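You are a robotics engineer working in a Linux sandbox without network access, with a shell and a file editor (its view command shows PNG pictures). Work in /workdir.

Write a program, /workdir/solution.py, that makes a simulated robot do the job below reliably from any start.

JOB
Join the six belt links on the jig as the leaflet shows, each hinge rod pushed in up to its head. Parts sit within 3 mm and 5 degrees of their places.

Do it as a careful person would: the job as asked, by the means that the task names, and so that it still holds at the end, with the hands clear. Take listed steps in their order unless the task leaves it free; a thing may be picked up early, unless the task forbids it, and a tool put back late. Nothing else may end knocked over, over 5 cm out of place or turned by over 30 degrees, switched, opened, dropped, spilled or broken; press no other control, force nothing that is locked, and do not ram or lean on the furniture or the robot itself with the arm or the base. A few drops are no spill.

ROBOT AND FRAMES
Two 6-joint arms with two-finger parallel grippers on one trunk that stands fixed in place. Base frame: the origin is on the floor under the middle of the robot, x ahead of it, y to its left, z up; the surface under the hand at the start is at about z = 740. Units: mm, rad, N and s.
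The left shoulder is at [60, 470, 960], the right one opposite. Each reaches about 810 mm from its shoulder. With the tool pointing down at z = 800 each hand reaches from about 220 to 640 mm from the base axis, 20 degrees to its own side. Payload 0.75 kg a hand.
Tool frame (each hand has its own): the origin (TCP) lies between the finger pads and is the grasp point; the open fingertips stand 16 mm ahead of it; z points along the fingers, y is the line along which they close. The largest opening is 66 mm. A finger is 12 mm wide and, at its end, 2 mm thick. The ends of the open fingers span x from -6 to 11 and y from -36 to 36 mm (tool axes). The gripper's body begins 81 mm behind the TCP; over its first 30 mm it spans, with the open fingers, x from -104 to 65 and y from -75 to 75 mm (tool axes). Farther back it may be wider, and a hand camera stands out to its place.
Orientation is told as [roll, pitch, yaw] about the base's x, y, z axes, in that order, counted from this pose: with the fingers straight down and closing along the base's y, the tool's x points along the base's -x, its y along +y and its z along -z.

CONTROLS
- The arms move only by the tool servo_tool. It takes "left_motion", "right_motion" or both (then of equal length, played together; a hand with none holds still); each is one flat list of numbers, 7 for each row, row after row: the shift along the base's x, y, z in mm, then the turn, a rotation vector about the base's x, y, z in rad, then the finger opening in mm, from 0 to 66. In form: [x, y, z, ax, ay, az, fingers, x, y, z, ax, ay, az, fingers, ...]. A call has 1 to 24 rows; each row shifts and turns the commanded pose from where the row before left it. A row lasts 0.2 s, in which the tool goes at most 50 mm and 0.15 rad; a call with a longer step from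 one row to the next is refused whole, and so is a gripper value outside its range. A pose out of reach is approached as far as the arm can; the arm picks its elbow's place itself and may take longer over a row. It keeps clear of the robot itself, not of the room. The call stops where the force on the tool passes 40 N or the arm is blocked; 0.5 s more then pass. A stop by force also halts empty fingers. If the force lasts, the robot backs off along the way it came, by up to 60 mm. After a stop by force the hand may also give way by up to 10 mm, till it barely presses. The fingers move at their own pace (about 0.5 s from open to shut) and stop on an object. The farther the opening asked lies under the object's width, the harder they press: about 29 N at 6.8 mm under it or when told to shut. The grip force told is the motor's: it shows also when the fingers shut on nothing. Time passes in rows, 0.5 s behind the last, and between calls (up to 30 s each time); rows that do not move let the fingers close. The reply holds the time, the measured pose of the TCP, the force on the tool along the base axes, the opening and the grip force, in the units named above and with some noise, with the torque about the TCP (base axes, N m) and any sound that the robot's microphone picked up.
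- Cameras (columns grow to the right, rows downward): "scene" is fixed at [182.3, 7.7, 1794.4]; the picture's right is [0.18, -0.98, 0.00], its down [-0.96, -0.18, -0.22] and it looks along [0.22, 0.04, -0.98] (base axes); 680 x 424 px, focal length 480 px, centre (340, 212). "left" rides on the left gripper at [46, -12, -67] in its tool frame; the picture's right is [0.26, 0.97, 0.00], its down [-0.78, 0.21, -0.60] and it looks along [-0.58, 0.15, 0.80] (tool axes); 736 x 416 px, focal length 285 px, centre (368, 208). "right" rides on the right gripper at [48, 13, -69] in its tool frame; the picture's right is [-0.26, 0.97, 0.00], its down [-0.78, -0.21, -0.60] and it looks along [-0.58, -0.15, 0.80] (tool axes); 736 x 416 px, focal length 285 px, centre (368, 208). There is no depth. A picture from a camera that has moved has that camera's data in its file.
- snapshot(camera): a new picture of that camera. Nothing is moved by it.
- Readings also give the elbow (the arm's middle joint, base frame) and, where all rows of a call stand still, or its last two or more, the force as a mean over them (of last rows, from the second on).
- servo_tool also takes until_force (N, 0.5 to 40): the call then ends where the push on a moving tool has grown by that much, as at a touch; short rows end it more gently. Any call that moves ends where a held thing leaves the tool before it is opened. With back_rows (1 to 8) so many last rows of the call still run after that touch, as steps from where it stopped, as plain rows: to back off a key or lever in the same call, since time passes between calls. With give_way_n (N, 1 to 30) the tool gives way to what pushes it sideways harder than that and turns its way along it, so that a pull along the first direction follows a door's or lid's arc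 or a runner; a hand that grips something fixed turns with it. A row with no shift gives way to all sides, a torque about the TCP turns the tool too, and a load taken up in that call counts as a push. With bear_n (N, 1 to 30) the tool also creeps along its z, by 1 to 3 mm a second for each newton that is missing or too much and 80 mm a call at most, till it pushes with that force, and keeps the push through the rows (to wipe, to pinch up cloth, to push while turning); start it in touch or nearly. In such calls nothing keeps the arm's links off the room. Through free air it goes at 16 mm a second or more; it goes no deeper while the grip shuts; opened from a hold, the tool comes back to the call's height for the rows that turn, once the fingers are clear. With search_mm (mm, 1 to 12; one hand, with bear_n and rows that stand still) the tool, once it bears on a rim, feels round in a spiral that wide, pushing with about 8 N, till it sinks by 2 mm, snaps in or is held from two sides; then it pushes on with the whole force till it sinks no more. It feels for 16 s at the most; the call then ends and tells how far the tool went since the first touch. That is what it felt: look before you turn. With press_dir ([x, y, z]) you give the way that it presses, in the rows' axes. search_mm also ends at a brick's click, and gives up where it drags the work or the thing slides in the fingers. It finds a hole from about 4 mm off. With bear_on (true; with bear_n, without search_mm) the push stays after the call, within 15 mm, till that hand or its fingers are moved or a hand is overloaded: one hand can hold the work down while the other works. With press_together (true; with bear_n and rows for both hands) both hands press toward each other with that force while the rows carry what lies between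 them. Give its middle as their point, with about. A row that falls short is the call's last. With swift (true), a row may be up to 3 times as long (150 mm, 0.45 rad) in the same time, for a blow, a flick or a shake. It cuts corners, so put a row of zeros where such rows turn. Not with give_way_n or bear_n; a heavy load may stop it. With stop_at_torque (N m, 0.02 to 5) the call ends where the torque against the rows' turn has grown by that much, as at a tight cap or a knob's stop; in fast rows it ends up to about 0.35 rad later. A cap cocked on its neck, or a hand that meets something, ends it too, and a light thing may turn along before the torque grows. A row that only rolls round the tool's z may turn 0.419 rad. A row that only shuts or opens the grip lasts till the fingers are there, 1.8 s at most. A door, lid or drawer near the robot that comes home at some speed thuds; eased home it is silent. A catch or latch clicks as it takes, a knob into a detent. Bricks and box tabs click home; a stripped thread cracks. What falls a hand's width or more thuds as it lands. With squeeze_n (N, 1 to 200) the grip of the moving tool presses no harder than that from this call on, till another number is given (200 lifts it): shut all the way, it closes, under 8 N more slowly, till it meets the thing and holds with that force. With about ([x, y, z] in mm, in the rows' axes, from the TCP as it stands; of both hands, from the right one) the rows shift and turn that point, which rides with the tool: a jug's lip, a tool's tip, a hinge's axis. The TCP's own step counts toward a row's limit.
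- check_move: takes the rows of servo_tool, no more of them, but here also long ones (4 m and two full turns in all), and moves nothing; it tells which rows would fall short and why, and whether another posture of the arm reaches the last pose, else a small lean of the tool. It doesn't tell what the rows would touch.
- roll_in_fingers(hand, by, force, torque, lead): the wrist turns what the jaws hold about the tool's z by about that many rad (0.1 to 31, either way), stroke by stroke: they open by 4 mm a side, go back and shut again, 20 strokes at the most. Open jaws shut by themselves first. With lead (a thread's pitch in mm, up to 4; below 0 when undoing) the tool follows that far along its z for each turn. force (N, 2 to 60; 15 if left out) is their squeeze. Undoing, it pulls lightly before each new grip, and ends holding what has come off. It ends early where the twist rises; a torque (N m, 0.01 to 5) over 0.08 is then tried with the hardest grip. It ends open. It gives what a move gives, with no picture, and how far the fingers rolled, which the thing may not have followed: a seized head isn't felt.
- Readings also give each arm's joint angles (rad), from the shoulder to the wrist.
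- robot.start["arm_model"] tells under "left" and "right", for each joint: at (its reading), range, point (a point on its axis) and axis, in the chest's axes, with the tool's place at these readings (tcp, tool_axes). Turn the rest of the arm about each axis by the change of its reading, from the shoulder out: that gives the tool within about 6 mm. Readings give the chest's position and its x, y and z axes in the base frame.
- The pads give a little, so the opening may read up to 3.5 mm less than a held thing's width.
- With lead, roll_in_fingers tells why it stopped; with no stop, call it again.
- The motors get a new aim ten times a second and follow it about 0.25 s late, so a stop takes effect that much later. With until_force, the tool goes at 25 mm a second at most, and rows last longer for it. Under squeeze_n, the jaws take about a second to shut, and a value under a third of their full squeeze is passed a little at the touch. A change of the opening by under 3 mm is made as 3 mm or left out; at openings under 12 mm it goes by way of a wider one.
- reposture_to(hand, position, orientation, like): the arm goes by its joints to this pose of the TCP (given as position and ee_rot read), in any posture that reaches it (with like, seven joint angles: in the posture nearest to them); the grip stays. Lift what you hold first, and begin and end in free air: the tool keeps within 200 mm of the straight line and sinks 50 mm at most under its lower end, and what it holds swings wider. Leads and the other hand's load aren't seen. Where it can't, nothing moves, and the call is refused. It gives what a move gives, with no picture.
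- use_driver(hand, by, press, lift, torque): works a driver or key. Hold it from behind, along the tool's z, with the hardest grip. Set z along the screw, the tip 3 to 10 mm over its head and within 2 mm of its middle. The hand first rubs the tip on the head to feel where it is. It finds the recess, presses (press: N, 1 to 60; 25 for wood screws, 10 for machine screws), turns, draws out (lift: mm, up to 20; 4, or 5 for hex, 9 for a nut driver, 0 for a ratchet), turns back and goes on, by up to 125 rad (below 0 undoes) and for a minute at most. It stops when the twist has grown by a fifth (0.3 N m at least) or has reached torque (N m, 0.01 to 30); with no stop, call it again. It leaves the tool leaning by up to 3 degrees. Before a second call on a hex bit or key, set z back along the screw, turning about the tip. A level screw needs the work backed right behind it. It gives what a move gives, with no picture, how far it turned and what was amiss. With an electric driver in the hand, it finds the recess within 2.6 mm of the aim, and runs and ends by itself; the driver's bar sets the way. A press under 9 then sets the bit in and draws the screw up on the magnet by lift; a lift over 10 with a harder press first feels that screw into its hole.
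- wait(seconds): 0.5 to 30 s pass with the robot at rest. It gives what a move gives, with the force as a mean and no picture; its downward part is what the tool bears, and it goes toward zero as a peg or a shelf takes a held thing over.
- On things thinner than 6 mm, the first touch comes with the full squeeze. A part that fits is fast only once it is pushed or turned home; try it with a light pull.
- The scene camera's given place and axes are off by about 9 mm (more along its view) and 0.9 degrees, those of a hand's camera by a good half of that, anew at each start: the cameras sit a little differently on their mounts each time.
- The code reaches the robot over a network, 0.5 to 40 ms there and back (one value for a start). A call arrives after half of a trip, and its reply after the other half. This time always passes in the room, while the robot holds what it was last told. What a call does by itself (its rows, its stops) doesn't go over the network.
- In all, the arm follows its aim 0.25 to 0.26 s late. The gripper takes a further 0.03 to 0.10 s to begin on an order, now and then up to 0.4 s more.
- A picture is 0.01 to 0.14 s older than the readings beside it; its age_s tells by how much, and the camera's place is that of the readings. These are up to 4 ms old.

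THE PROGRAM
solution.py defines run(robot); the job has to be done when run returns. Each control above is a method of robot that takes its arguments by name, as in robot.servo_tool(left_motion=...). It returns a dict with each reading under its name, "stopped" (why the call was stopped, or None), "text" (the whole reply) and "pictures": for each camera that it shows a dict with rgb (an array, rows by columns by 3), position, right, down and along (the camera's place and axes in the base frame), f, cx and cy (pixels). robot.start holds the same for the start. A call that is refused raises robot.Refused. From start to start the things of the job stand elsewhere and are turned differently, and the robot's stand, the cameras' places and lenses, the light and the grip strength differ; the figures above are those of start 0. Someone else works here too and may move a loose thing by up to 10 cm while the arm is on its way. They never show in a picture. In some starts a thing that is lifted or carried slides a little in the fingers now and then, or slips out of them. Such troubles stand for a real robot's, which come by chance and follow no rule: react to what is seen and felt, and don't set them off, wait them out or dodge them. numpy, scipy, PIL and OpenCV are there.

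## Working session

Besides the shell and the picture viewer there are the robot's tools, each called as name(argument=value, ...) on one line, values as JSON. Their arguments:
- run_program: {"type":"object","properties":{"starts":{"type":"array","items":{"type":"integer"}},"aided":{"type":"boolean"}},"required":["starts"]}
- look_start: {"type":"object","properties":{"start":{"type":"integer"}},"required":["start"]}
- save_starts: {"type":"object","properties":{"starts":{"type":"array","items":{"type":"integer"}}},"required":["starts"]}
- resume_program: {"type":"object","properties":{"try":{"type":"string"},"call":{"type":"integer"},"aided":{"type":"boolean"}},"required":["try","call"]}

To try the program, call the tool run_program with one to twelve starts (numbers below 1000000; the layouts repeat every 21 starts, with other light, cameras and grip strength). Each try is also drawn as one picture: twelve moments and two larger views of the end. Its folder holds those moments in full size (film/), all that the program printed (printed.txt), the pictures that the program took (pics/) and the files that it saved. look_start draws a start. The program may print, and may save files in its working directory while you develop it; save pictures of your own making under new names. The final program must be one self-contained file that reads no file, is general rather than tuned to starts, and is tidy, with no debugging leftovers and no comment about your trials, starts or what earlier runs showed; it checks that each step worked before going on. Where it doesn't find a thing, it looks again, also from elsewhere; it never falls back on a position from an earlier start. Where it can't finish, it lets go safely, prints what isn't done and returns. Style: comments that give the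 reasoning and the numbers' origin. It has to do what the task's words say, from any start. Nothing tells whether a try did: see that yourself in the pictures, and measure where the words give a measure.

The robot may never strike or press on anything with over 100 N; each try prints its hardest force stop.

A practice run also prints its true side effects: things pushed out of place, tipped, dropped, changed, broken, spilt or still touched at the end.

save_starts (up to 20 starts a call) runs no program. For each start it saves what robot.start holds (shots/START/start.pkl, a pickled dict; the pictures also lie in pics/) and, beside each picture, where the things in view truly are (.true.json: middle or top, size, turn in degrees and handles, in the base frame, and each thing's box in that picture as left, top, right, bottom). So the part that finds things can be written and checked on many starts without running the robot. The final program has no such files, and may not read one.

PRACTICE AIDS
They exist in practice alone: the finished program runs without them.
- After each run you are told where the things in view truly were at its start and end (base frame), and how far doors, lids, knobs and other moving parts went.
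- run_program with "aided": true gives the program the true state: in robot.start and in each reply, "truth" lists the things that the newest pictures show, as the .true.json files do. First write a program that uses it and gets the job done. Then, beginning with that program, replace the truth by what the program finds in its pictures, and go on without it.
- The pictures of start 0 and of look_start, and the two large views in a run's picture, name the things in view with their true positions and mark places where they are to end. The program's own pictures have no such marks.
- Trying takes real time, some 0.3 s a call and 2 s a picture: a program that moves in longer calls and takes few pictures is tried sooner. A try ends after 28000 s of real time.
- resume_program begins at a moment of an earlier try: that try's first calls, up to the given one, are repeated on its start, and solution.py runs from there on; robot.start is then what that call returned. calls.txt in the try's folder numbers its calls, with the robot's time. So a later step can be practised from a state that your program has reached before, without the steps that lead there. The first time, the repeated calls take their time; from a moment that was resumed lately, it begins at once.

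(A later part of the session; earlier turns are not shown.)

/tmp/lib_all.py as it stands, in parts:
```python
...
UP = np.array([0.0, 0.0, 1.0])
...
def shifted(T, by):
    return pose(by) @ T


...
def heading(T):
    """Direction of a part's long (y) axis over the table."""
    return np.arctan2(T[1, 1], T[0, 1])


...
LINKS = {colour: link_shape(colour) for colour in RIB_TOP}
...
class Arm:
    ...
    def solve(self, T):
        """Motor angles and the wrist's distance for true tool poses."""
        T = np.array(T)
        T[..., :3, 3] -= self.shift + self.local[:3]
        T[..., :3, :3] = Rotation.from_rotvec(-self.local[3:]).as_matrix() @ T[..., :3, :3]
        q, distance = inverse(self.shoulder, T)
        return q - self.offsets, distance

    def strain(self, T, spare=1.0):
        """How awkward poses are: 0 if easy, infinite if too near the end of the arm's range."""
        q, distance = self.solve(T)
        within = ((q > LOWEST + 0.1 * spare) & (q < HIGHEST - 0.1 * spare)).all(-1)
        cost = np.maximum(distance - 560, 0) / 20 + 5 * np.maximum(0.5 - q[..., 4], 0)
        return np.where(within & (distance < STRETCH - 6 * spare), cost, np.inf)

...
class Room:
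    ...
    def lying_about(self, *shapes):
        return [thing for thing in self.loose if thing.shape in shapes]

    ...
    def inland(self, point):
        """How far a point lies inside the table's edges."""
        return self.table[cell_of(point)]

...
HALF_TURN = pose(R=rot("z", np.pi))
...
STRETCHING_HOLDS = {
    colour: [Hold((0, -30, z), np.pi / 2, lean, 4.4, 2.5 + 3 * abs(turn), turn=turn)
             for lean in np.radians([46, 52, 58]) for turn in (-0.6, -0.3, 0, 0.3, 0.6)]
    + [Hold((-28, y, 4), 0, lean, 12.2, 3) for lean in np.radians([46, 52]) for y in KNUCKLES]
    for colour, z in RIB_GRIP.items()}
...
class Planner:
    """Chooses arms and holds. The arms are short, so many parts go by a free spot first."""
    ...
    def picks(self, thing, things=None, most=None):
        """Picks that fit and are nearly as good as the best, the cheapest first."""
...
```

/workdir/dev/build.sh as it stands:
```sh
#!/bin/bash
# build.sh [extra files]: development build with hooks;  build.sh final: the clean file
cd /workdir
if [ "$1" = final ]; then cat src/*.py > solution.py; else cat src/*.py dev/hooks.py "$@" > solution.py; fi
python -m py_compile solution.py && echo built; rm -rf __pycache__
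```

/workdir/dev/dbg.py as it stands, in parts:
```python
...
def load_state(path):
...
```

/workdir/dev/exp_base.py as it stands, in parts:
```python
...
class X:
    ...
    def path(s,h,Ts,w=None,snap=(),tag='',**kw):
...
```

```bash
cd /workdir && cat src/80* src/85* src/90* src/95*
```

```text
# ---------------------------------------------------------------- taking and setting down

def look_closely(room, pick, doubt, earlier=None):
    """Ties the hand to the part that it is about to take, which also shows that it is there.

    An earlier view, from farther off, makes the part's distance surer.
    """
    arm, thing = pick.arm, pick.thing
    view = room.view(arm, thing)
    tilt = 0.06 if thing.askew else 0.02
    sigma = (doubt, doubt, doubt / 2, tilt, 1e-6 if thing.shape is ROD else tilt, doubt / 120)
    fit = Fit([view], [thing], thing.T, sigma, search=4 if doubt > 3 else 1)
    if fit.score < 0.45 or fit.count < 40:
        room.lost.append(thing)
        raise Mishap("the part isn't where it was")
    seen = fit.move @ thing.T
    if earlier:
        both = Fit([view, earlier], [(thing.shape, seen)], seen, sigma)
        seen = both.move @ seen if both.score > fit.score - 0.1 else seen
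    # The turn on the table is the part's own, as is the tilt of one that lies askew; the rest
    # is the arm's and the map's error.
    turn = (seen[:3, :3] @ thing.T[:3, :3].T if thing.askew
            else rot("z", heading(seen) - heading(thing.T)))
    before, thing.T = thing.T, pose(thing.T[:3, 3], turn @ thing.T[:3, :3])
    pick.tool, pick.way = thing.T @ inv(before) @ pick.tool, turn @ pick.way
    arm.correct(thing.T @ inv(seen) @ arm.tool)
    view.follow(thing.T @ inv(seen))
    return view


def check_link_in_hand(room, arm, needed=True):
    """Measures how a link sits in the fingers, where it can slide and tip but not turn."""
    view = room.view(arm)
    held = arm.tool @ arm.load.T
    for wider in (1, 2.5):
        fit = Fit([view], [(arm.load.shape, held)], arm.tool @ pose(FINGER_TIP),
                  wider * np.array((3, 1, 3, 0.02, 0.07, 0.02)), search=3)
        if fit.score > 0.45 and fit.count > 40:
            arm.load.T = inv(arm.tool) @ fit.move @ held
            view.screens.append((arm.load.shape, fit.move @ held))
            return view
    if needed or arm.opening < 2:
        raise Mishap("the link isn't in the fingers")
    return view


def take(room, pick):
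    """Grips a part and lifts it clear."""
    arm, way = pick.arm, pick.way
    room.travel(arm, shifted(pick.tool, -HOVER * way), pick.width)
    view = look_closely(room, pick, 8)
    arm.allow_for_lag()
    # 24 mm short of the hold the fingertips are still clear of the part.
    arm.approach(shifted(pick.tool, -24 * pick.way), pick.way, 3)
    look_closely(room, pick, 2, view)
    slack = (pick.width - pick.hold.thickness) / 2
    if not arm.approach(shifted(pick.tool, -24 * pick.way), pick.way, min(slack / 3, 2)):
        raise Mishap("the hand doesn't settle over the part")
    arm.go([pick.tool], pace=5)
    if arm.tip_height(pick.tool) > 3:       # lower down, it may be the table that holds it off
        arm.creep(pick.tool, tolerance=2)
    arm.grip(0)
    # A part that has yet to come round to the fingers reads wider, till it is lifted.
    if not arm.holds(pick.hold.thickness, 1.5 if pick.hold.square and not pick.thing.askew else 8):
        arm.grip(pick.width)
        arm.go([shifted(pick.tool, -24 * pick.way)], pace=8)
        room.lost.append(pick.thing)
        raise Mishap("the fingers have missed the part")
    room.forget(pick.thing)
    arm.load = Thing(pick.thing.shape, inv(pick.hold.T))
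    out = shifted(arm.tool, pick.slide + 3 * UP)
    if pick.slide.any():
        arm.creep(out)
    arm.go([arm.raised(out, 25)], pace=8)
    if not arm.holds(pick.hold.thickness):
        raise Mishap("the part hasn't come up with the fingers")


def let_go(arm):
    """Opens the fingers and takes them straight up."""
    arm.grip(OPENING)
    arm.load = None
    arm.go([arm.raised(arm.true_pose(arm.goal), HOVER)], pace=10)


def set_on_table(room, planner, arm, place=None):
    """Sets the held part down at this place, or at another if no way leads there."""
    def go_to(place):
        return room.try_to_travel(arm, shifted(place @ inv(arm.load.T), 35 * UP))

    if place is None or not go_to(place):
        room.park(room.other(arm))
        places = planner.places_for(arm, arm.tool, arm.load, room.things())
        places = list(itertools.islice(places, 30))
        first = 4 * room.mishaps % 9        # not the same again, in case the place was at fault
        place = next(filter(go_to, places[first:] + places[:first]), None)
        if place is None:
            raise Mishap("there is no room to set the part down")
    view = None if arm.load.shape is ROD else check_link_in_hand(room, arm, needed=False)
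    room.sight_jig(arm, view)
    tool = place @ inv(arm.load.T)
    arm.allow_for_lag()
    arm.approach(shifted(tool, 15 * UP), -UP, 3)
    # The soft joints make 2 mm too deep a light push, but the fingers stay off the table.
    arm.go([shifted(tool, -min(arm.tip_height(tool) - 0.5, 2) * UP)], pace=4)
    let_go(arm)


def lower_into_slot(room, arm, seat):
    """Lowers the held link onto its teeth; tells whether it went all the way down.

    Its knuckles pass those of its neighbour with 2 mm to spare, from 14 mm over the plate on.
    """
    for height, tolerance in ((30, 2.5), (18, 2.0), (18, 0.9)):
        if height < 30:
            room.sight_jig(arm, check_link_in_hand(room, arm), doubt=(1, 0.005))
        tool, middle = seat @ inv(arm.load.T), arm.load.T[:3, 3]
        arm.approach(shifted(tool, height * UP), -UP, tolerance, middle)
    arm.go([shifted(tool, -1.5 * UP)], pace=3)
    if arm.miss(tool, middle)[2] > -2:
        return True
    arm.go([shifted(tool, 40 * UP)], pace=8)
    return False


def seat_link(room, arm):
    """Sets the held link into the next slot, and checks that it lies there."""
    seat = room.jig.T @ SLOTS[len(room.belt)]
    link = Thing(arm.load.shape, seat)
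    # From right over the slot the camera sees little of the jig, so it first looks from the front;
    # best from where the link is clear of the plate, whose edge would overturn it if it slipped.
    for back, up in ((88, 30), (55, 35), (35, 45), (75, 60), (15, 45)):
        stand = seat @ pose((0, -back, up)) @ inv(arm.load.T)
        if np.isfinite(arm.strain(stand)) and room.room_for(
                arm, stand, arm.opening, room.things(), arm.load) > 12:
            room.travel(arm, stand)
            if room.sight_jig(arm, check_link_in_hand(room, arm)):
                break
    else:
        raise Mishap("the jig doesn't show past the link")
    room.travel(arm, shifted(seat @ inv(arm.load.T), 45 * UP))
    arm.allow_for_lag()
    if not any(lower_into_slot(room, arm, seat) for _ in range(4)):
        raise Mishap("the link doesn't go down onto its teeth")
    let_go(arm)
    room.loose.append(link)
    room.lost.append(link)      # till it is seen to lie right
    view = room.view(arm)
    room.sight_jig(arm, view, doubt=(1, 0.005))
    view.screens.remove(link)
    fit = Fit([view], [link], seat, (2, 2, 2, 0.04, 0.04, 0.04), search=2)
    off = offset(seat, fit.move @ seat)
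    if fit.score < 0.45 or norm(off[:3]) > 3.5 or norm(off[3:]) > 0.06:
        raise Mishap("the link lies askew on the jig")
    room.forget(link)
    room.lost.remove(link)
    room.belt.append(link)


def move_a_link(room, planner):
    pick, place = planner.next_link_move()
    if pick is None:
        raise Mishap(f"no {BELT[len(room.belt)]} link is to be had")
    planner.failed.append(pick.tool)
    take(room, pick)
    check_link_in_hand(room, pick.arm)
    planner.failed.pop()
    if place is None:
        seat_link(room, pick.arm)
    else:
        set_on_table(room, planner, pick.arm, place)


# ---------------------------------------------------------------- rods

POINT = np.array([0.0, SHAFT, 0.0])


def drawn_out(home, back):
    return home @ pose((0, -back, 0))


def post_watcher(room, planner, arm, home, way):
    """Brings the other hand's camera to the mouth of a hinge, clear of this hand's way."""
    watcher = room.other(arm)
    busy = [(GRIPPER, T) for T in way] + fingers(way[0], OPENING) + room.hand_parts(arm)
    for T in planner.lookouts(watcher, apply(home, (0, -25, 0)), busy)[:4]:
        if room.try_to_travel(watcher, T, OPEN) and room.sight_jig(watcher):
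            return
    raise Mishap("the hinge can't be watched")


def check_rod_in_hand(room, arm, loose=1.0):
    """Measures the held rod with both cameras; its own sees it only between the fingers."""
    own = room.view(arm)
    room.sight_jig(arm, own, (0.7, 0.003))
    views = [room.view(room.other(arm)), own]
    if not room.sight_jig(room.other(arm), views[0], (1, 0.005)):
        raise Mishap("the belt has been disturbed")
    held = arm.tool @ arm.load.T
    for wider in (loose, 3):
        # Between the pads it can slide and tip, but hardly turn aside.
        fit = Fit(views, [(ROD, held)], held @ pose((0, -HEAD / 2, 0)),
                  wider * np.array((0.7, 2.5, 1.5, 0.04, 1e-6, 0.012)), search=3)
        if fit.score > 0.5 and fit.count > 30:
            arm.load.T = inv(arm.tool) @ fit.move @ held
            return
    raise Mishap("the rod isn't in the fingers")


def start_rod(room, arm, home, aside):
    """Lines the rod up and puts its point into the first knuckle; tells whether it went in.

    The point finds the countersunk hole from 2.7 mm off. Its place is least sure along the
    watcher's line of sight, so that is the way in which it is aimed so many mm aside.
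    """
    def tool(back):
        return drawn_out(home, back) @ inv(arm.load.T)

    watcher = room.other(arm)
    sight = apply(inv(home), (watcher.tool @ watcher.mount)[:3, 3]) * (1, 0, 1)
    home = home @ pose(aside * sight / norm(sight))
    for tolerance in (1.5, 0.7, 0.7, 0.7, 0.7):
        arm.approach(tool(SHAFT + 6), home[:3, 1], tolerance, apply(arm.load.T, POINT))
        check_rod_in_hand(room, arm)
        off = offset(drawn_out(home, 6), arm.tool @ arm.load.T @ pose(POINT))
        if norm(off[[0, 2]]) < 1 and norm(off[[3, 5]]) < 0.025:
            break
    arm.go([tool(SHAFT - 9)], pace=3)
    check_rod_in_hand(room, arm)
    off = offset(home, arm.tool @ arm.load.T @ pose(POINT))
    if off[1] > 5 and norm(off[[0, 2]]) < 3:
        return True
    arm.go([shifted(arm.true_pose(arm.goal), -30 * home[:3, 1])], pace=6)
    return False


def thread(room, planner, arm, hinge, home):
    """Puts the held rod into a hinge, as far as the hand can take it, and lets go."""
    def tool(back):
        return drawn_out(home, back) @ inv(arm.load.T)

    # On the hinge's axis the fingers hide most of the belt from their camera; not so higher up.
    for back, up in ((30, 40), (50, 70), (70, 110)):
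        if room.try_to_travel(arm, arm.raised(tool(SHAFT + back), up)) and room.sight_jig(arm):
            break
    room.travel(arm, tool(SHAFT + 30))
    arm.allow_for_lag()
    post_watcher(room, planner, arm, home, [tool(back) for back in (SHAFT + 30, 60, 0)])
    check_rod_in_hand(room, arm, loose=2)
    if not any(start_rod(room, arm, home, aside) for aside in (0, 0, 2, -2)):
        raise Mishap("the rod doesn't go into its hinge")
    room.hinged[hinge] = rod = Thing(ROD, drawn_out(home, SHAFT - 9))
    try:
        for back in (SHAFT - 22, SHAFT - 36, SHAFT - THREADED, 20, 8, 0):
            if back < SHAFT - THREADED and (np.isinf(arm.strain(tool(back - 4), spare=0.3))
                                            or room.room_for(arm, tool(back), arm.opening,
                                                             room.things(rod)) < 0.5):
                break
            # The soft joints make 3 mm too far a push of some 5 N on the head.
            arm.go([tool(back or -3)], pace=3)
            rod.T = drawn_out(home, back)
            if norm(arm.miss(tool(back), arm.load.T[:3, 3])) > 5:
                break
    finally:
        arm.grip(OPENING)
        arm.load = None
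        arm.go([shifted(arm.true_pose(arm.goal), -30 * home[:3, 1] + 10 * UP)], pace=8)
    check_hinge(room, room.other(arm), hinge)


def check_hinge(room, watcher, hinge):
    """Notes whether a rod is in this hinge, and how far it stands out."""
    home = room.jig.T @ HINGES[hinge]
    view = room.view(watcher, room.hinged[hinge])
    if not room.sight_jig(watcher, view, (1, 0.005)):
        raise Mishap("the belt has been disturbed")
    best = (0, None)
    for back in range(0, 80, 13):
        T = drawn_out(home, back)
        fit = Fit([view], [(ROD, T)], T @ pose((0, back, 0)), (0.5, 6, 0.5, 0.03, 1e-6, 0.03), 1)
        head = apply(fit.move @ T, [(0, y, 0) for y in (-15, -9, -3)])
        # A part of the shaft fits anywhere, so the more of the rod is explained, the better.
        if view.share_of("orange", head) > 0.4 and fit.count * (fit.score - 0.5) > best[0]:
            best = (fit.count * (fit.score - 0.5), fit.move @ T)
    if best[1] is None:
        room.lost.append(room.hinged.pop(hinge))
        raise Mishap("the rod has fallen out of its hinge")
    room.hinged[hinge].T = best[1]
    if offset(home, best[1])[1] > -1.2:
        room.closed.add(hinge)


def push_home(room, planner, hinge):
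    """Pushes a rod that stands out with the shut fingertips, and looks at it again."""
    rod = room.hinged[hinge]
    back = max(-offset(room.jig.T @ HINGES[hinge], rod.T)[1], 0)
    runs = planner.runs(hinge, ROD_PUSHES, (back + 35, 0), 0, [rod])
    if not runs:
        raise Mishap("no hand reaches the rod's head")
    _, arm, hold, home = runs[0]
    way = [drawn_out(home, b) @ hold.T for b in (back + 35, back, 0)]
    room.travel(arm, arm.raised(way[0], 40), 0)
    if not room.sight_jig(arm):
        raise Mishap("the belt doesn't show from before it")
    post_watcher(room, planner, arm, home, way)
    check_hinge(room, room.other(arm), hinge)
    if hinge in room.closed:
        return
    back = max(-offset(home, rod.T)[1], 0)
    room.travel(arm, drawn_out(home, back + 35) @ hold.T)
    arm.allow_for_lag()
    arm.approach(drawn_out(home, back + 8) @ hold.T, home[:3, 1], 1.2)
    arm.go([drawn_out(home, -5) @ hold.T], pace=3)
    rod.T = home
    arm.go([drawn_out(home, 35) @ hold.T], pace=8, width=0)
    check_hinge(room, room.other(arm), hinge)


def move_a_rod(room, planner):
    hinge = min(set(range(len(HINGES))) - room.closed)
    if hinge in room.hinged:
        return push_home(room, planner, hinge)
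    pick, home, place = planner.next_rod_move(hinge)
    if pick is None:
        raise Mishap("no rod is to be had")
    planner.failed.append(pick.tool)
    take(room, pick)
    planner.failed.pop()
    if place is None:
        thread(room, planner, pick.arm, hinge, home)
    else:
        set_on_table(room, planner, pick.arm, place)


# ---------------------------------------------------------------- looking for missing parts

def look_at(room, planner, shape, point, eyes):
    """A hand's view down onto a point, from another side than these eyes'; or None."""
    for arm, T in planner.overlooks(point, eyes)[:4]:
        room.park(room.other(arm))
        if room.try_to_travel(arm, T, OPEN):
            view = room.view(arm, *room.lying_about(shape))
            room.sight_jig(arm, view)
            eyes.append(view.camera[:3, 3])
            return view
    return None


def note(room, planner, thing, view, placed):
    """Enters a part that a hand's view shows; if it seems askew, a second view has to agree."""
    def lies_level():
        # A picture gives a part's height to some 5 mm, and its tilt to 0.07 rad.
        return norm(offset(room.resting(view, thing).T, thing.T) / np.repeat((8, 0.12), 3)) < 1

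    if not lies_level():
        second = look_at(room, planner, thing.shape, thing.middle, [view.camera[:3, 3]])
        again = find_stray([second, view], thing.shape, [thing.T], placed) if second else [thing]
        if not again:
            return
        thing = again[0]
    same = [other for other in room.loose if other.is_at(thing)]
    if lies_level() and same:
        return
    thing = room.resting(view, thing) if lies_level() else Thing(*thing, askew=True)
    room.forget(*same)
    room.loose.append(thing)
    room.spotted.append(thing)


def look_alikes(room, view, shape, things):
    """The pixels that have the colour of a shape for these things, the leaflet or the jig."""
    return covered(view, [thing for thing in things if thing.shape is shape] + room.leaflet
                   + [room.jig] * (shape.colour == "white"))


def look_for(room, planner, shape, point, eyes):
    """Looks for parts of a shape about a point: level ones, and if one is missing, any."""
    on_jig = over_jig(room.jig.T, point)
    point = np.r_[point[:2], (JIG_Z if on_jig else TABLE) + 15]
    view = look_at(room, planner, shape, point, eyes)
    if view is None:
        return
    placed, found = [thing for thing in room.things(*room.loose) if thing.shape is shape], []
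    for level in room.level_parts(view, shape, look_alikes(room, view, shape, placed)):
        found += find_stray([view], shape, [level.T], placed + found, doubt=4)
    for thing in found:
        note(room, planner, thing, view, placed)
    if room.lacks(shape):
        known = placed + found + room.lying_about(shape)
        spots = colour_spots(view, shape, room.table, look_alikes(room, view, shape, known))
        # On the jig or the belt, a part may not stand out by its colour.
        spots = [T for T in spots if norm(T[:3, 3] - eyes[-1]) < NEAR] + [pose(point)] * int(on_jig)
        for thing in find_stray([view], shape, tumbled(view, shape, spots, room.jig.T), known):
            note(room, planner, thing, view, placed)


def check_lost(room, planner, lost, eyes):
    """Looks closely at the place of a mishap, whatever the scene camera makes of it."""
    doubtful = [thing for thing in room.loose if thing.is_at(lost, 70)]
    room.forget(*doubtful)
    look_for(room, planner, lost.shape, lost.middle, eyes)
    room.ghosts += [thing for thing in doubtful if not any(map(thing.is_at, room.loose))]


def hiding_places(room, shape, lost):
    """Where to look for a missing part, the likeliest first; each time from another side."""
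    known = look_alikes(room, room.scene, shape, room.things())
    hints = ([T[:3, 3] for T in colour_spots(room.scene, shape, room.table, known)]
             + [thing.middle for thing in lost if thing.shape is shape])
    behind_jig = list(apply(room.jig.T, box((-140, 0, 140), [75], [0])))
    # From where the hand looks, its camera shows some 200 mm square of the table well.
    grid = (slice(None, None, int(180 / CELL)),) * 2
    table = [np.r_[p, TABLE] for p in PLAN[grid][room.table[grid] > 0]]
    return (2 * hints + behind_jig + hints
            + sorted(table, key=lambda p: norm(p - room.jig.T[:3, 3])))


def find_missing(room, planner):
    """Looks where parts were lost, and then for any that the scene camera doesn't show."""
    lost, eyes = list(room.lost), []
    for k, thing in enumerate(lost):
        room.searches[thing.shape.colour] = 0
        if not any(thing.is_at(other, 70) for other in lost[:k]):
            check_lost(room, planner, thing, eyes)
    wanted = ROD if len(room.belt) == len(BELT) else LINKS[BELT[len(room.belt)]]
    for shape in filter(room.lacks, PARTS):
        # A search in vain is repeated only when the job can't go on without the part.
        stuck = shape is wanted and not room.lying_about(shape)
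        if room.searches[shape.colour] < 1 + stuck:
            for point in hiding_places(room, shape, lost):
                if room.lacks(shape):
                    look_for(room, planner, shape, point, eyes)
            room.searches[shape.colour] += room.lacks(shape)
    room.lost = []
    room.park(*room.arms)


# ---------------------------------------------------------------- the job

PATIENCE = 10       # moves in a row that may pass without a link seated or a rod home


def free_the_hands(room, planner):
    """After a mishap: draws the fingers back, and sets down what a hand still holds."""
    for arm in room.arms:
        arm.pause()
        if arm.load and arm.opening < 2:
            room.lost.append(Thing(arm.load.shape, arm.tool @ arm.load.T))
            arm.load = None
        room.withdraw(arm)
        arm.local = np.zeros(6)     # it may stem from the very picture that misled
    for arm in room.arms:
        if arm.load:
            set_on_table(room, planner, arm)
    # Whatever went wrong may have moved what the hands had found.
    room.lost += [thing for thing in room.spotted if thing not in room.lost]
    room.spotted = []


def get_ready(room):
    """Ties the cameras to the hands and the hands to the table, as far as that isn't done."""
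    for arm in room.arms:
        if arm.mount is None:
            room.calibrate(arm)
    room.survey()
    for arm in room.arms:
        if not arm.sightings:
            room.get_bearings(arm)
            room.survey()


def work(room, planner):
    """One move at a time, each planned on a new look at the table."""
    idle, upset = 0, False
    while idle < PATIENCE and len(room.closed) < len(HINGES):
        done = len(room.belt) + len(room.closed)
        try:
            if upset:
                free_the_hands(room, planner)
                upset = False
            get_ready(room)
            find_missing(room, planner)
            (move_a_link if len(room.belt) < len(BELT) else move_a_rod)(room, planner)
        except (Mishap, room.robot.Refused) as mishap:
            print("Trying again:", mishap)
            room.mishaps, upset = room.mishaps + 1, True
        idle = 0 if len(room.belt) + len(room.closed) > done else idle + 1


def finish(room, planner):
    """Leaves both hands empty and clear of everything."""
    try:
        if len(room.closed) < len(HINGES):
            free_the_hands(room, planner)
    except (Mishap, room.robot.Refused) as mishap:
        print("Setting the part down where it is:", mishap)
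    for arm in room.arms:
        try:
            if arm.load:
                lowest = apply(arm.tool @ arm.load.T, arm.load.shape.skin)[:, 2].min()
                # 12 N is over the friction that shows in the force reading.
                arm.move([shifted(arm.tool, (TABLE - lowest) * UP)], pace=4, until_force=12)
                let_go(arm)
            room.park(arm)
        except (Mishap, room.robot.Refused) as mishap:
            print(f"The {arm.hand} hand isn't clear:", mishap)


def run(robot):
    room = Room(robot)
    planner = Planner(room)
    work(room, planner)
    finish(room, planner)
    for slot in range(len(room.belt), len(BELT)):
        print(f"Not done: link {slot + 1} from the left ({BELT[slot]}) isn't on the jig.")
    for hinge in sorted(set(range(len(HINGES))) - room.closed):
        print(f"Not done: the rod of hinge {hinge + 1} from the left isn't home.")
    if len(room.closed) == len(HINGES):
        print("Done: the six links are joined, and each rod was seen to be in up to its head.")
```

```bash
cd /workdir && cp -r src my/src_c9 && dev/build.sh && cat dev/plan_test.py && (time SEED=1 timeout 550 python dev/plan_test.py 2>&1 | tail -40)
```

```text
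built
import sys,os; sys.path.insert(0,'dev')
from dbg import *
S=pickle.load(open('my/layouts.pkl','rb'))
class Fake: start=survey(0)[0]
def mk(i):
    s=S[i]; room=Room(Fake)
    for a in room.arms: a.shift=np.r_[-s['shift'],0]
    room.jig=Thing(JIG,s['jig']); room.leaflet=[Thing(LEAFLET,s['leaflet'])]; room.rest=[Thing(REST,s['rest'])]; room.table=s['table']
    room.loose=[Thing(LINKS[c],T) for c in s['links'] for T in s['links'][c]]+[Thing(ROD,T) for T in s['rods']]
    room.jig.T=room.jig.T.copy(); room.jig.T[2,3]=JIG_Z
    seed=int(os.environ.get('SEED',0))
    if seed:
        rng=np.random.default_rng(seed*100+i)
        for l in room.lying_about(*LINKS.values()): l.T=l.T@twist(np.r_[rng.normal(size=2)*2.5,0,0,0,rng.normal()*.04])
        if seed>=10:
            l=room.lying_about(*LINKS.values())[rng.integers(6)]
            for _ in range(200):
                a=rng.uniform(0,6.283); T=shifted(l.T,rng.uniform(50,100)*np.r_[np.cos(a),np.sin(a),0])@pose(R=rot('z',rng.normal()*.3))
                if clearance(apply(T,l.shape.skin),room.things(l))>5 and room.inland(T[:3,3])>50 and clearance(np.array([T[:3,3]+(0,0,40)]),[room.jig])>10: l.T=T; break
        for a in room.arms: a.shift=a.shift+rng.normal(size=3)*(4,4,2); a.offsets=rng.normal(size=6)*(.012,.012,.012,.035,.035,.035)
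    for a in room.arms:
        a.angles=a.goal=a.solve(pose(a.shoulder+a.shift+(100,a.side*270,40),leaning(a.side*1.2,0)))[0]
    return room
def desc(p):
    lean=np.degrees(np.arccos(-p.tool[2,2]))
    return f'{p.thing.shape.colour[0]}{p.arm.hand[0].upper()}{p.cost:.1f} l{lean:.0f} '+('K' if p.hold.thickness>12 else 'T' if p.hold in TILTING_HOLDS else 'o' if p.hold.square else 'Y')+f'{apply(p.hold.T,FINGER_TIP)[1]:.0f}'+(f' w{p.width:.0f}' if p.width!=22 else '')+(f' sl{norm(p.slide):.0f}' if p.slide.any() else '')+(' ax' if p.way[2]>-.999 else '')
def setarm(a,T): a.angles=a.goal=a.solve(T)[0]
if __name__=='__main__':
  for i in map(int,sys.argv[1:]) if sys.argv[1:] else range(20):
    room=mk(i); P=Planner(room); t0=time.time(); out=f'{i}:'
    for n in range(14):
        if len(room.belt)==6: break
        p,place=P.next_link_move()
        if p is None: out+=' STUCK '+str([(l.shape.colour[0],*l.T[:2,3].round().tolist(),round(np.degrees(heading(l.T)))) for l in room.lying_about(*LINKS.values())]); break
        out+=' | '+desc(p); a=p.arm; q0=a.angles
        if room.route(a,shifted(p.tool,-HOVER*p.way),66) is None: out+=' NOWAY1'
        room.loose.remove(p.thing); setarm(a,shifted(p.tool,p.slide+20*UP)); a.load=Thing(p.thing.shape,inv(p.hold.T))
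        T=room.jig.T@SLOTS[len(room.belt)] if place is None else place
        r=room.route(a,shifted(T@p.hold.T,40*UP),5)
        out+=' NOWAY2' if r is None else f' h{max(apply(x@a.load.T,(0,0,0))[2] for x in r[1])-TABLE:.0f}'
        a.load=None; a.angles=a.goal=q0
        if place is None: p.thing.T=T; room.belt.append(p.thing)
        else: p.thing.T=place; room.loose.append(p.thing); out+=f' >{(place[:2,3]-room.jig.T[:2,3]).round().astype(int).tolist()}'
    print(out,f'{time.time()-t0:.0f}s',flush=True)
0: | wL2.4 l28 o8 sl32 h60 >[108, 87] | bL0.1 l28 o8 h85 | wL0.1 l28 o8 h130 | bL0.6 l20 o8 sl10 h85 | yL0.1 l28 o8 h130 | wL0.4 l41 o0 h130 | bL1.0 l46 o-14 h130 28s
1: | bR1.9 l28 o17 sl20 h90 >[-132, 138] | wL1.0 l35 o8 w12 sl20 h40 >[108, 138] | bL0.1 l28 o8 h85 | wL0.5 l28 o8 sl10 h90 | bR0.1 l28 o8 h85 | yL1.0 l46 o-14 h130 | wL0.3 l35 o8 h130 >[-108, -6] | wR0.1 l28 o8 h85 | bL0.1 l28 o8 h40 >[-108, 90] | bR0.1 l28 o8 h85 37s
2: | bL3.0 l28 o-14 h90 | wL0.1 l28 o8 h130 | bL0.4 l10 o0 h130 | yL0.5 l28 o0 sl10 h130 | wL0.5 l46 o0 h130 | bR2.3 l20 o-14 w12 sl32 h85 27s
3: | bL0.3 l35 o8 h90 | wL0.4 l41 o8 h130 | bR1.1 l41 o0 h130 | yL0.1 l28 o8 h40 >[-132, 128] | yR0.3 l35 o8 h85 | wL0.1 l28 o8 h40 >[-108, 80] | wR0.2 l28 o8 h85 | bL0.5 l41 o0 h130 >[-108, 8] | bR0.1 l28 o8 h85 28s
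4: | bL0.1 l28 o8 h90 | wL0.1 l28 o8 h90 | bL0.1 l28 o8 h130 | yL0.1 l28 o8 h130 | wL0.3 l35 o8 h130 | bL0.2 l20 o8 h130 >[-112, -13] | bR0.1 l28 o8 h85 22s
5: | bL0.1 l28 o8 h90 | wL0.1 l28 o8 h130 | bR0.2 l28 o0 h40 >[-120, -64] | bL0.4 l41 o8 h90 | yL0.5 l46 o0 h180 | wL0.1 l28 o8 h40 >[-120, 32] | wR0.9 l46 o0 h130 | bL2.5 l35 K7 h130 >[-96, -64] | bR0.4 l41 o0 h85 24s
6: | wL0.9 l28 o0 w12 sl20 h40 >[109, 146] | bL0.2 l20 o8 h85 | wL0.1 l28 o8 h130 | bL0.4 l41 o8 h130 | yL0.1 l28 o8 h130 | wL0.1 l28 o8 h130 | bL2.3 l20 K7 h40 >[133, 218] | bL0.5 l46 o8 h130 25s
7: | wL3.0 l35 K7 h40 >[85, 240] | bL1.2 l35 o0 h90 | wR0.4 l41 o0 h90 | bL0.1 l28 o8 h60 >[-107, 96] | bR0.1 l28 o8 h85 | yR1.6 l46 o-26 h130 | wL0.6 l41 o0 h130 >[-107, 48] | wR0.1 l28 o8 h85 | bL0.1 l28 o8 h40 >[-107, 96] | bR0.1 l28 o8 h85 29s
8: | bL0.1 l28 o8 h85 | wL0.1 l28 o8 h130 | bL0.1 l28 o8 h90 | yL0.3 l35 o8 h130 | wL0.1 l28 o8 h60 >[-116, 91] | wR0.1 l28 o8 h85 | bL0.1 l28 o8 h40 >[-116, 91] | bR0.1 l28 o8 h85 29s
9: | bL0.2 l20 o8 h90 | wL0.1 l28 o8 h90 | bL0.1 l28 o8 h130 | yL0.1 l28 o8 h130 | wL0.1 l28 o8 h130 | bL0.1 l28 o8 h130 18s
10: | bL2.4 l28 o0 w12 sl32 h90 | wL0.5 l28 o8 h90 | bL0.7 l46 o8 h130 | yL0.5 l46 o0 h130 | wL1.4 l46 o-26 h130 | bL0.2 l20 o8 h40 >[-125, 42] | bR0.4 l41 o8 h90 20s
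11: | bL0.5 l28 o8 sl10 h90 | wL0.1 l28 o8 h90 | bL0.1 l28 o8 h130 | yL0.1 l28 o8 h130 | wL0.3 l35 o8 h130 | bL0.5 l46 o0 h130 20s
12: | bL0.1 l28 o8 h90 | wL0.1 l28 o8 h130 | bL0.1 l28 o8 h130 | yL0.1 l28 o8 h130 | wR0.9 l28 o0 sl20 h90 | bL0.2 l20 o8 h130 >[-100, 5] | bR0.1 l28 o8 h85 27s
13: | bL0.2 l20 o8 h85 | wL0.1 l28 o8 h130 | bL0.4 l41 o0 h130 | yL0.4 l10 o8 h40 >[-158, 163] | yR0.1 l28 o8 h130 | wR1.0 l28 o0 w12 sl20 h85 | bL0.4 l10 o8 h40 >[-110, 67] | bR0.1 l28 o8 h85 33s
14: | bL0.1 l28 o8 h85 | wL0.1 l28 o8 h130 | bL0.5 l41 o8 h130 | yL0.1 l28 o8 h130 | wL0.8 l35 o0 h130 | bL0.6 l0 o8 h130 >[-109, 1] | bR0.1 l28 o8 h85 20s
15: | bL0.1 l28 o8 h85 | wL0.1 l28 o8 h130 | bL0.4 l41 o8 h130 | yL0.5 l46 o0 h130 | wL0.2 l20 o8 h130 >[-113, 82] | wR0.3 l35 o8 h85 | bL0.1 l28 o8 h130 >[-113, 34] | bR0.1 l28 o8 h85 25s
16: | wL6.2 l41 T-27 w28 h96 >[-100, 184] | bL0.1 l28 o8 w12 h90 | wL0.3 l35 o0 h130 | bL1.7 l35 o-14 h130 | yL0.1 l28 o8 h40 >[-124, 112] | yR0.3 l35 o8 h130 | wR0.2 l28 o8 h85 | bL2.3 l20 K7 h130 >[-100, 16] | bR0.2 l20 o8 h85 24s
17: | bL0.1 l28 o8 h85 | wL0.1 l28 o8 w12 h130 | bL0.2 l20 o8 h130 | yL0.5 l46 o8 h180 | wL0.3 l35 o8 h130 | bL1.4 l28 o-14 h130 17s
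18: | bL0.4 l10 o0 h85 | wL0.2 l28 o8 h130 | bL0.9 l28 o0 sl20 h85 | yL0.5 l46 o0 h130 | wL0.2 l20 o8 h130 >[-112, 37] | wR0.1 l28 o8 h85 | bL0.4 l35 o0 h130 >[-112, -11] | bR0.1 l28 o8 h85 24s
19: | bL0.1 l28 o8 h85 | wL0.1 l28 o8 h130 | bL0.1 l28 o8 h85 | yL0.5 l46 o8 h130 | wL1.1 l28 o8 h130 >[-98, 0] | wR0.1 l28 o8 h85 | bL0.1 l28 o8 h130 >[-98, 0] | bR0.1 l28 o8 h85 24s
real	8m23.633s
user	8m21.628s
sys	0m0.279s
```

```bash
cd /workdir && cat /tmp/c.py; cat dev/dbg.py; grep "MISHAP\|TAKE\|SURVEY\|END" runs/029_start1034/log.txt | cut -c1-300 | tail -22; ls runs/029_start1034 | grep state | tr '\n' ' '
```

```text
import sys; sys.path.insert(0,'dev')
from dbg import *
room=load_state('runs/029_start1034/state_462.pkl'); P=Planner(room)
link=room.lying_about(LINKS['blue'])[0]; print(link.T[:3,3],np.degrees(heading(link.T)),room.arms[0].shift, room.leaflet[0].T[:3,3], room.inland(link.T[:3,3]))
room.leaflet=[]
for c in ('blue','white'):
  link.shape=LINKS[c]
  for x in (780,800,820,840,860):
    out=f'{c} {x}:'
    for h in range(0,180,15):
        link.T=flat(x,420,TABLE,np.radians(h)); p=P.picks(link,most=2)
        out+=' '+(f"{'K' if p[0].hold.thickness>12 else 'o' if p[0].hold.square else 'Y'}{np.degrees(np.arccos(-p[0].tool[2,2])):2.0f}/{p[0].cost:3.1f}" if p else '   -   ')
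    print(out,flush=True)
arm=room.arms[0]
for lean in (41,46,52,58,64):
    for z in (3,18,33):
        h=Hold((0,0,z),0,np.radians(lean),4,0); print(lean,z,round(apply(h.T,BODY_SKIN)[:,2].min(),1),round(apply(h.T,finger_skin(22))[:,2].min(),1),end=' | ')
    print()
import sys,glob,pickle,time
import numpy as np
np.set_printoptions(precision=2,suppress=True,linewidth=220)
def lib():
    g={}
    src=''.join(open(f).read() for f in sorted(glob.glob('/workdir/src/*.py')))
    open('/tmp/lib_all.py','w').write(src)
    exec(compile(src,'/tmp/lib_all.py','exec'),g); return g
globals().update({k:v for k,v in lib().items() if not k.startswith('__')})
from PIL import Image,ImageDraw
def overlay(view,parts,s=2,pad=15,full=False,text='',flip=True):
    P,T=view.outline(parts); uv=view.project(P)[0]
    if len(P)==0: full=True
    a=np.zeros(2,int) if full else np.maximum(uv.min(0)-pad,0).astype(int); b=view.size if full else np.minimum(uv.max(0)+pad,view.size).astype(int)
    im=Image.fromarray(view.rgb[a[1]:b[1],a[0]:b[0]].astype('u1')); im=im.resize((int(im.width*s),int(im.height*s)),Image.BICUBIC); d=ImageDraw.Draw(im)
    if len(P):
        gap,st=view.nearest_edges(uv,view.normals(P,T),2)
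        for p,e,w in zip((uv-a+.5)*s,gap,st): d.rectangle([p[0]-(s>1.5),p[1]-(s>1.5),p[0],p[1]],fill='cyan' if w<view.faint else 'lime' if abs(e)<.8 else 'red')
    if flip: im=im.rotate(180)
    ImageDraw.Draw(im).text((2,2),text,fill='magenta'); return im
def sheet(ims,out='/workdir/my/a.png',maxw=1600):
    W=Image.new('RGB',(maxw,6000));x=y=hh=mx=0
    for im in ims:
        if x+im.width>maxw and x: x=0;y+=hh;hh=0
        W.paste(im,(x,y));x+=im.width;hh=max(hh,im.height);mx=max(mx,x)
    W.crop((0,0,mx,y+hh)).save(out)
R0=np.diag([-1.,1,-1])
def readpose(r,h): return pose(r[h+'_position'],Rotation.from_euler('xyz',r[h+'_ee_rot']).as_matrix()@R0)
def survey(i): return pickle.load(open(glob.glob(f'/workdir/runs/00[56]_start{i}/log.pkl')[0],'rb'))
_SH = dict(JIG=JIG, ROD=ROD, LEAFLET=LEAFLET, REST=REST, GRIPPER=GRIPPER, **LINKS, **{f'F{k}': v for k, v in FINGERS.items()}, **{f'S{k}': v for k, v in FINGER_SHADES.items()})
def load_state(path):
    memo = {}
    def u(o):
        if isinstance(o, tuple) and isinstance(o[0], str) and o[0] == 'T': return Thing(_SH[o[1]], o[2]) if len(o) == 3 else memo.setdefault(o[4], Thing(_SH[o[1]], o[2], o[3]))
        if isinstance(o, tuple) and isinstance(o[0], str) and o[0] == 'A':
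            a = Arm.__new__(Arm); vars(a).update({k: u(v) for k, v in o[1].items()}); a.robot = None; return a
        if isinstance(o, list): return [u(v) for v in o]
        if isinstance(o, dict): return {k: u(v) for k, v in o.items()}
        return o
    room = Room.__new__(Room); vars(room).update(u(pickle.load(open(path, 'rb')))); room.robot = None
    if 'links' in vars(room): room.loose = vars(room).pop('links') + vars(room).pop('rods'); room.spotted = []; room.ghosts = []; room.lost = []
    return room
def load_fit(path):
    d=pickle.load(open(path,'rb'))
    d['views']=[View(dict(rgb=r,f=f,cx=c[0]+.5,cy=c[1]+.5),cam,[(_SH[a],b) for a,b in sc if a]) for r,f,c,cam,sc in d['views']]
    d['parts']=[(_SH[a],b) for a,b in d['parts']]
    return d
import json
def pic(path):
    j=json.load(open(path[:-3]+'json')); j['rgb']=np.array(Image.open(path).convert('RGB')); return j
def scene_at(run,call):
    """the scene picture taken at (or last before) this call"""
    n=sum(1 for l in open(run+'/calls.txt') if int(l.split()[0])<=call and 'snapshot' in l)
    ps=sorted(glob.glob(run+'/pics/*.png')); last={}
    return ps
[444|1117] SURVEY belt 5 hinged [] links [('b', 741, 383)] rods 5 spotted 0
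[444|1117] TAKE blue left cost 2.8 at [740.6 382.7 740. ] lean 28 tip [-27.  -21.2   5.3] w 22.0 slide [0. 0. 0.] way [-0. -0. -1.]
[448|1132] MISHAP the part isn't where it was ['work', 'move_a_link', 'take', 'take', 'look_closely']
[462|1175] SURVEY belt 5 hinged [] links [('b', 822, 383)] rods 5 spotted 0
[468|1199] MISHAP no blue link is to be had ['<module>', 'run', 'run', 'work', 'move_a_link']
[479|1231] SURVEY belt 5 hinged [] links [('b', 822, 383)] rods 5 spotted 0
[479|1231] MISHAP no blue link is to be had ['<module>', 'run', 'run', 'work', 'move_a_link']
[490|1267] SURVEY belt 5 hinged [] links [('b', 822, 383)] rods 5 spotted 0
[490|1267] MISHAP no blue link is to be had ['<module>', 'run', 'run', 'work', 'move_a_link']
[501|1303] SURVEY belt 5 hinged [] links [('b', 822, 383)] rods 5 spotted 0
[501|1303] MISHAP no blue link is to be had ['<module>', 'run', 'run', 'work', 'move_a_link']
[512|1338] SURVEY belt 5 hinged [] links [('b', 822, 383)] rods 5 spotted 0
[512|1338] MISHAP no blue link is to be had ['<module>', 'run', 'run', 'work', 'move_a_link']
[523|1374] SURVEY belt 5 hinged [] links [('b', 822, 383)] rods 5 spotted 0
[523|1374] MISHAP no blue link is to be had ['<module>', 'run', 'run', 'work', 'move_a_link']
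[534|1410] SURVEY belt 5 hinged [] links [('b', 822, 383)] rods 5 spotted 0
[534|1410] MISHAP no blue link is to be had ['<module>', 'run', 'run', 'work', 'move_a_link']
[545|1446] SURVEY belt 5 hinged [] links [('b', 822, 383)] rods 5 spotted 0
[545|1446] MISHAP no blue link is to be had ['<module>', 'run', 'run', 'work', 'move_a_link']
[556|1482] SURVEY belt 5 hinged [] links [('b', 822, 383)] rods 5 spotted 0
[556|1482] MISHAP no blue link is to be had ['<module>', 'run', 'run', 'work', 'move_a_link']
[558|1488] END real 1937 cpu 159 pics 117
state_115.pkl state_168.pkl state_20.pkl state_207.pkl state_257.pkl state_313.pkl state_351.pkl state_372.pkl state_387.pkl state_42.pkl state_444.pkl state_448.pkl state_462.pkl state_468.pkl state_479.pkl state_490.pkl state_501.pkl state_512.pkl state_523.pkl state_534.pkl state_545.pkl state_556.pkl state_66.pkl 
```

```bash
cd /workdir && cat dev/hooks.py dev/resume_work.py
```

```text
# ================= development hooks
import pickle as _pk, time as _time, sys as _sys, os as _os, traceback as _tb
from PIL import Image as _Im, ImageDraw as _ID
np.set_printoptions(precision=1, suppress=True, linewidth=200)
_D = dict(n=0, calls=0, t=0.0, truth={}, room=None, fits=0, pic=0)
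_LOG = open('log.txt', 'w')
def _log(*a): print(f"[{_D['calls']}|{_D['t']:.0f}]", *a, flush=True, file=_LOG)
def _f6(x): return f"{np.round(x[:3],1)}{np.round(np.degrees(x[3:]),1)}"
class _Robot:
    def __init__(s, r): s.r = r; s.start = r.start; s.Refused = r.Refused
    def __getattr__(s, k):
        def f(**kw):
            rep = getattr(s.r, k)(**kw); _D['calls'] += 1; _D['t'] = rep.get('t', _D['t'])
            if k == 'snapshot': _D['pic'] += 1
            for x in rep.get('truth') or []: _D['truth'][x['name']] = x
            _D['last_truth'] = rep.get('truth') or _D.get('last_truth')
            if rep.get('stopped'): _log('STOPPED', rep['stopped'])
            if 'out of reach' in rep['text'] or 'sound' in rep['text'].lower() and 'sound: none' not in rep['text'].lower():
                _log('TEXT', [l for l in rep['text'].split('\n') if 'reach' in l or 'ound' in l])
            return rep
        return f
def _overlay(view, parts, name, text):
    P, T = view.outline(parts); s = 2
    im = _Im.fromarray(view.rgb.astype('u1')).resize(tuple(int(v) for v in view.size * s), _Im.BICUBIC); d = _ID.Draw(im)
    if len(P):
        uv = view.project(P)[0]; gap, st = view.nearest_edges(uv, view.normals(P, T), 2)
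        for p, e, w in zip((uv + .5) * s, gap, st): d.rectangle([p[0] - 1, p[1] - 1, p[0], p[1]], fill='cyan' if w < view.faint else 'lime' if abs(e) < .8 else 'red')
    im = im.rotate(180); _ID.Draw(im).text((2, 2), text, fill='magenta'); im.save(name, quality=88)
_fit0 = Fit.__init__
def _fit(s, views, parts, pivot, sigma, search=0):
    _fit0(s, views, parts, pivot, sigma, search)
    who = _sys._getframe(1).f_code.co_name
    if who in ('settle', 'find_stray'): return
    _D['fits'] += 1
    text = f"fit{_D['fits']} {who} sc {s.score:.2f} n {s.count} mv {_f6(offset(pivot, s.move @ pivot))}"
    _log('   ', text)
    for k, v in enumerate(views):
        _overlay(v, [(sh, s.move @ T) for sh, T in parts], f"f{_D['fits']:03d}{'abc'[k]}.jpg", text)
    if SAVE_FITS:
        def name(sh): return next((k for k, v in _SH.items() if v is sh), None)
        _pk.dump(dict(who=who, views=[(v.rgb.astype('u1'), v.f, v.centre, v.camera, [(name(a), b) for a, b in v.screens]) for v in views],
                      parts=[(name(a), b) for a, b in parts], pivot=pivot, sigma=sigma, search=search, move=s.move), open(f"f{_D['fits']:03d}.pkl", 'wb'))
Fit.__init__ = _fit
_SH = dict(JIG=JIG, ROD=ROD, LEAFLET=LEAFLET, REST=REST, GRIPPER=GRIPPER, **LINKS, **{f'F{k}': v for k, v in FINGERS.items()}, **{f'S{k}': v for k, v in FINGER_SHADES.items()})
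SAVE_FITS = True
_tk0 = Arm.take
def _tk(s, reply): _tk0(s, reply); s.force = np.array(reply[s.hand + '_wrist_force'])
Arm.take = _tk
_app0 = Arm.approach
def _app(s, T, way, tolerance, point=FINGER_TIP, *a, **k):
    c = _D['calls']; ok = _app0(s, T, way, tolerance, point, *a, **k)
    _log(f"    approach {s.hand} ok={ok} n={_D['calls']-c} miss {s.miss(T, point)} turn {np.degrees(step(s.tool, T)[3:])} lag {s.lag*1000} F {s.force}")
    return ok
Arm.approach = _app
_grip0 = Arm.grip
def _grip(s, width, *a, **k):
    m = s.miss(s.true_pose(s.goal), FINGER_TIP); _grip0(s, width, *a, **k); _log(f"    grip {s.hand} {width} -> {s.opening} miss before {m} F {s.force}")
Arm.grip = _grip
class _P(_pk.Pickler):
    def persistent_id(s, o):
        if isinstance(o, _Robot): return 'robot'
        if isinstance(o, Shape): return next(k for k, v in _SH.items() if v is o)
def _save(room, tag):
    def d(o):
        if isinstance(o, Thing): return ('T', next(k for k, v in _SH.items() if v is o.shape), o.T, o.askew, id(o))
        if isinstance(o, Arm): return ('A', {k: d(v) for k, v in vars(o).items() if k != 'robot'})
        if isinstance(o, list): return [d(v) for v in o]
        if isinstance(o, dict): return {k: d(v) for k, v in o.items()}
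        return o
    _pk.dump({k: d(v) for k, v in vars(room).items() if k not in ('robot', 'scene')}, open(f"state_{_D['calls']}.pkl", 'wb'))
def _load(robot, path):
    memo = {}
    def u(o):
        if isinstance(o, tuple) and isinstance(o[0], str) and o[0] == 'T': return Thing(_SH[o[1]], o[2]) if len(o) == 3 else memo.setdefault(o[4], Thing(_SH[o[1]], o[2], o[3]))
        if isinstance(o, tuple) and isinstance(o[0], str) and o[0] == 'A':
            a = Arm.__new__(Arm); vars(a).update({k: u(v) for k, v in o[1].items()}); a.robot = robot; return a
        if isinstance(o, list): return [u(v) for v in o]
        if isinstance(o, dict): return {k: u(v) for k, v in o.items()}
        return o
    room = Room.__new__(Room); vars(room).update(u(_pk.loads(path) if isinstance(path, bytes) else _pk.load(open(path, 'rb')))); room.robot = robot
    vars(room).setdefault('searches', {s.colour: 0 for s in PARTS})
    if 'links' in vars(room): room.loose = vars(room).pop('links') + vars(room).pop('rods'); room.spotted = []; room.ghosts = []; room.lost = []
    return room
_sur0 = Room.survey
def _sur(s, *a, **k):
    r = _sur0(s, *a, **k); _D['room'] = s; _save(s, '')
    _log('SURVEY belt', len(s.belt), 'hinged', list(s.hinged), 'links', [(l.shape.colour[0], *l.T[:2, 3].round().astype(int).tolist()) for l in s.lying_about(*LINKS.values())], 'rods', len(s.lying_about(ROD)), 'spotted', len(s.spotted))
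    return r
Room.survey = _sur
_take0 = take
def take(room, p, *a, **k):
    _log(f"TAKE {p.thing.shape.colour}{' ASKEW' * p.thing.askew} {p.arm.hand} cost {p.cost:.1f} at {p.thing.T[:3,3]} lean {np.degrees(np.arccos(np.clip(-p.tool[2,2],-1,1))):.0f} tip {apply(p.hold.T,FINGER_TIP)} w {p.width} slide {p.slide} way {p.way}")
    return _take0(room, p, *a, **k)
_learn0 = Arm.learn
def _learn(s, true):
    _learn0(s, true); _log(f"      learn {s.hand} n={len(s.sightings)} off {s.offsets*1000} shift {s.shift} local {_f6(s.local)}")
Arm.learn = _learn
_mis0 = Mishap.__init__
def _mis(s, *a): _mis0(s, *a); _D['room'] and _save(_D['room'], ''); _log('MISHAP', *a, [f.name for f in _tb.extract_stack()[-6:-1]])
Mishap.__init__ = _mis
_fs0 = find_stray
def find_stray(views, shape, starts, alike, **k):
    starts = list(starts); t0 = _time.process_time(); r = _fs0(views, shape, starts, alike, **k); _D['fits'] += 1; view = views[0]
    text = f"fit{_D['fits']} strays {shape.colour} views {len(views)} starts {len(starts)} cpu {_time.process_time()-t0:.0f} " + ' '.join(f"{t.T[:3,3]} tilt {np.degrees(np.arccos(np.clip(t.T[2,2],-1,1))):.0f} hd {np.degrees(heading(t.T)):.0f}" for t in r)
    _log('   ', text); _overlay(view, [tuple(t) for t in r] or [(shape, pose())], f"f{_D['fits']:03d}a.jpg", text)
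    def name(sh): return next((k for k, v in _SH.items() if v is sh), None)
    _pk.dump(dict(who='strays', views=[(v.rgb.astype('u1'), v.f, v.centre, v.camera, [(name(a), b) for a, b in v.screens]) for v in views], parts=[(name(shape), T) for T in starts], shape=name(shape), alike=[t.T for t in alike], k=k), open(f"f{_D['fits']:03d}.pkl", 'wb'))
    return r
_run0 = run
def run(robot):
    t = _time.time(); r = _Robot(robot)
    try: globals().get('dev_run', _run0)(r)
    finally: _log('END real', round(_time.time() - t), 'cpu', round(_time.process_time()), 'pics', _D['pic'])
class _Enough(Exception): pass
def dev_run(robot):
    global move_a_rod, move_a_link
    room = _load(robot, STATE_PATH); planner = Planner(room); _D['room'] = room
    def counted(f):
        def g(*a):
            f(*a)
            if len(room.belt) + len(room.closed) >= UNTIL: raise _Enough
        return g
    move_a_rod, move_a_link = counted(move_a_rod), counted(move_a_link)
    try: work(room, planner)
    except _Enough: room.park(*room.arms)
    print('belt', len(room.belt), 'closed', room.closed)
```

```bash
cd /workdir && cat > /tmp/c2.py <<'E'
import sys; sys.path.insert(0,'dev')
from dbg import *
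room=load_state('runs/029_start1034/state_462.pkl'); P=Planner(room)
link=room.lying_about(LINKS['blue'])[0]; arm=room.arms[0]
print(link.T[:3,3],np.degrees(heading(link.T)),arm.shift,arm.shoulder,arm.offsets,arm.local, room.leaflet[0].T[:3,3], room.inland(link.T[:3,3]))
print(P.picks(link))
for name,holds in (('S',STRETCHING_HOLDS['blue']),):
  for turn in (np.eye(4),HALF_TURN):
    for h in holds:
        T=link.T@turn@h.before; q,d=arm.solve(T); q2,d2=arm.solve(shifted(T,25*UP))
        if d<640: print(np.degrees(np.arccos(-T[2,2])).round(), h.thickness, q, round(d), round(d2), arm.strain(T))
E
python /tmp/c2.py
```

```text
[821.63 382.73 740.  ] 79.37346797306948 [-5.49 -0.37 -0.97] [ 60.2 470.1 960. ] [ 0.02 -0.   -0.01 -0.05 -0.    0.01] [0. 0. 0. 0. 0. 0.] [685.28  68.81 740.  ] 130.0
[]
46.0 12.2 [-0.05  1.33  0.49 -0.17  0.55  0.28] 600 598 inf
46.0 12.2 [-0.1   1.29  0.56 -0.11  0.5   0.21] 596 594 inf
46.0 12.2 [-0.14  1.27  0.6  -0.05  0.47  0.12] 594 592 inf
52.0 12.2 [-0.04  1.25  0.71 -0.37  0.32  0.49] 587 584 inf
52.0 12.2 [-0.09  1.23  0.76 -0.28  0.28  0.37] 583 580 inf
52.0 12.2 [-0.14  1.22  0.78 -0.15  0.25  0.22] 581 578 inf
```

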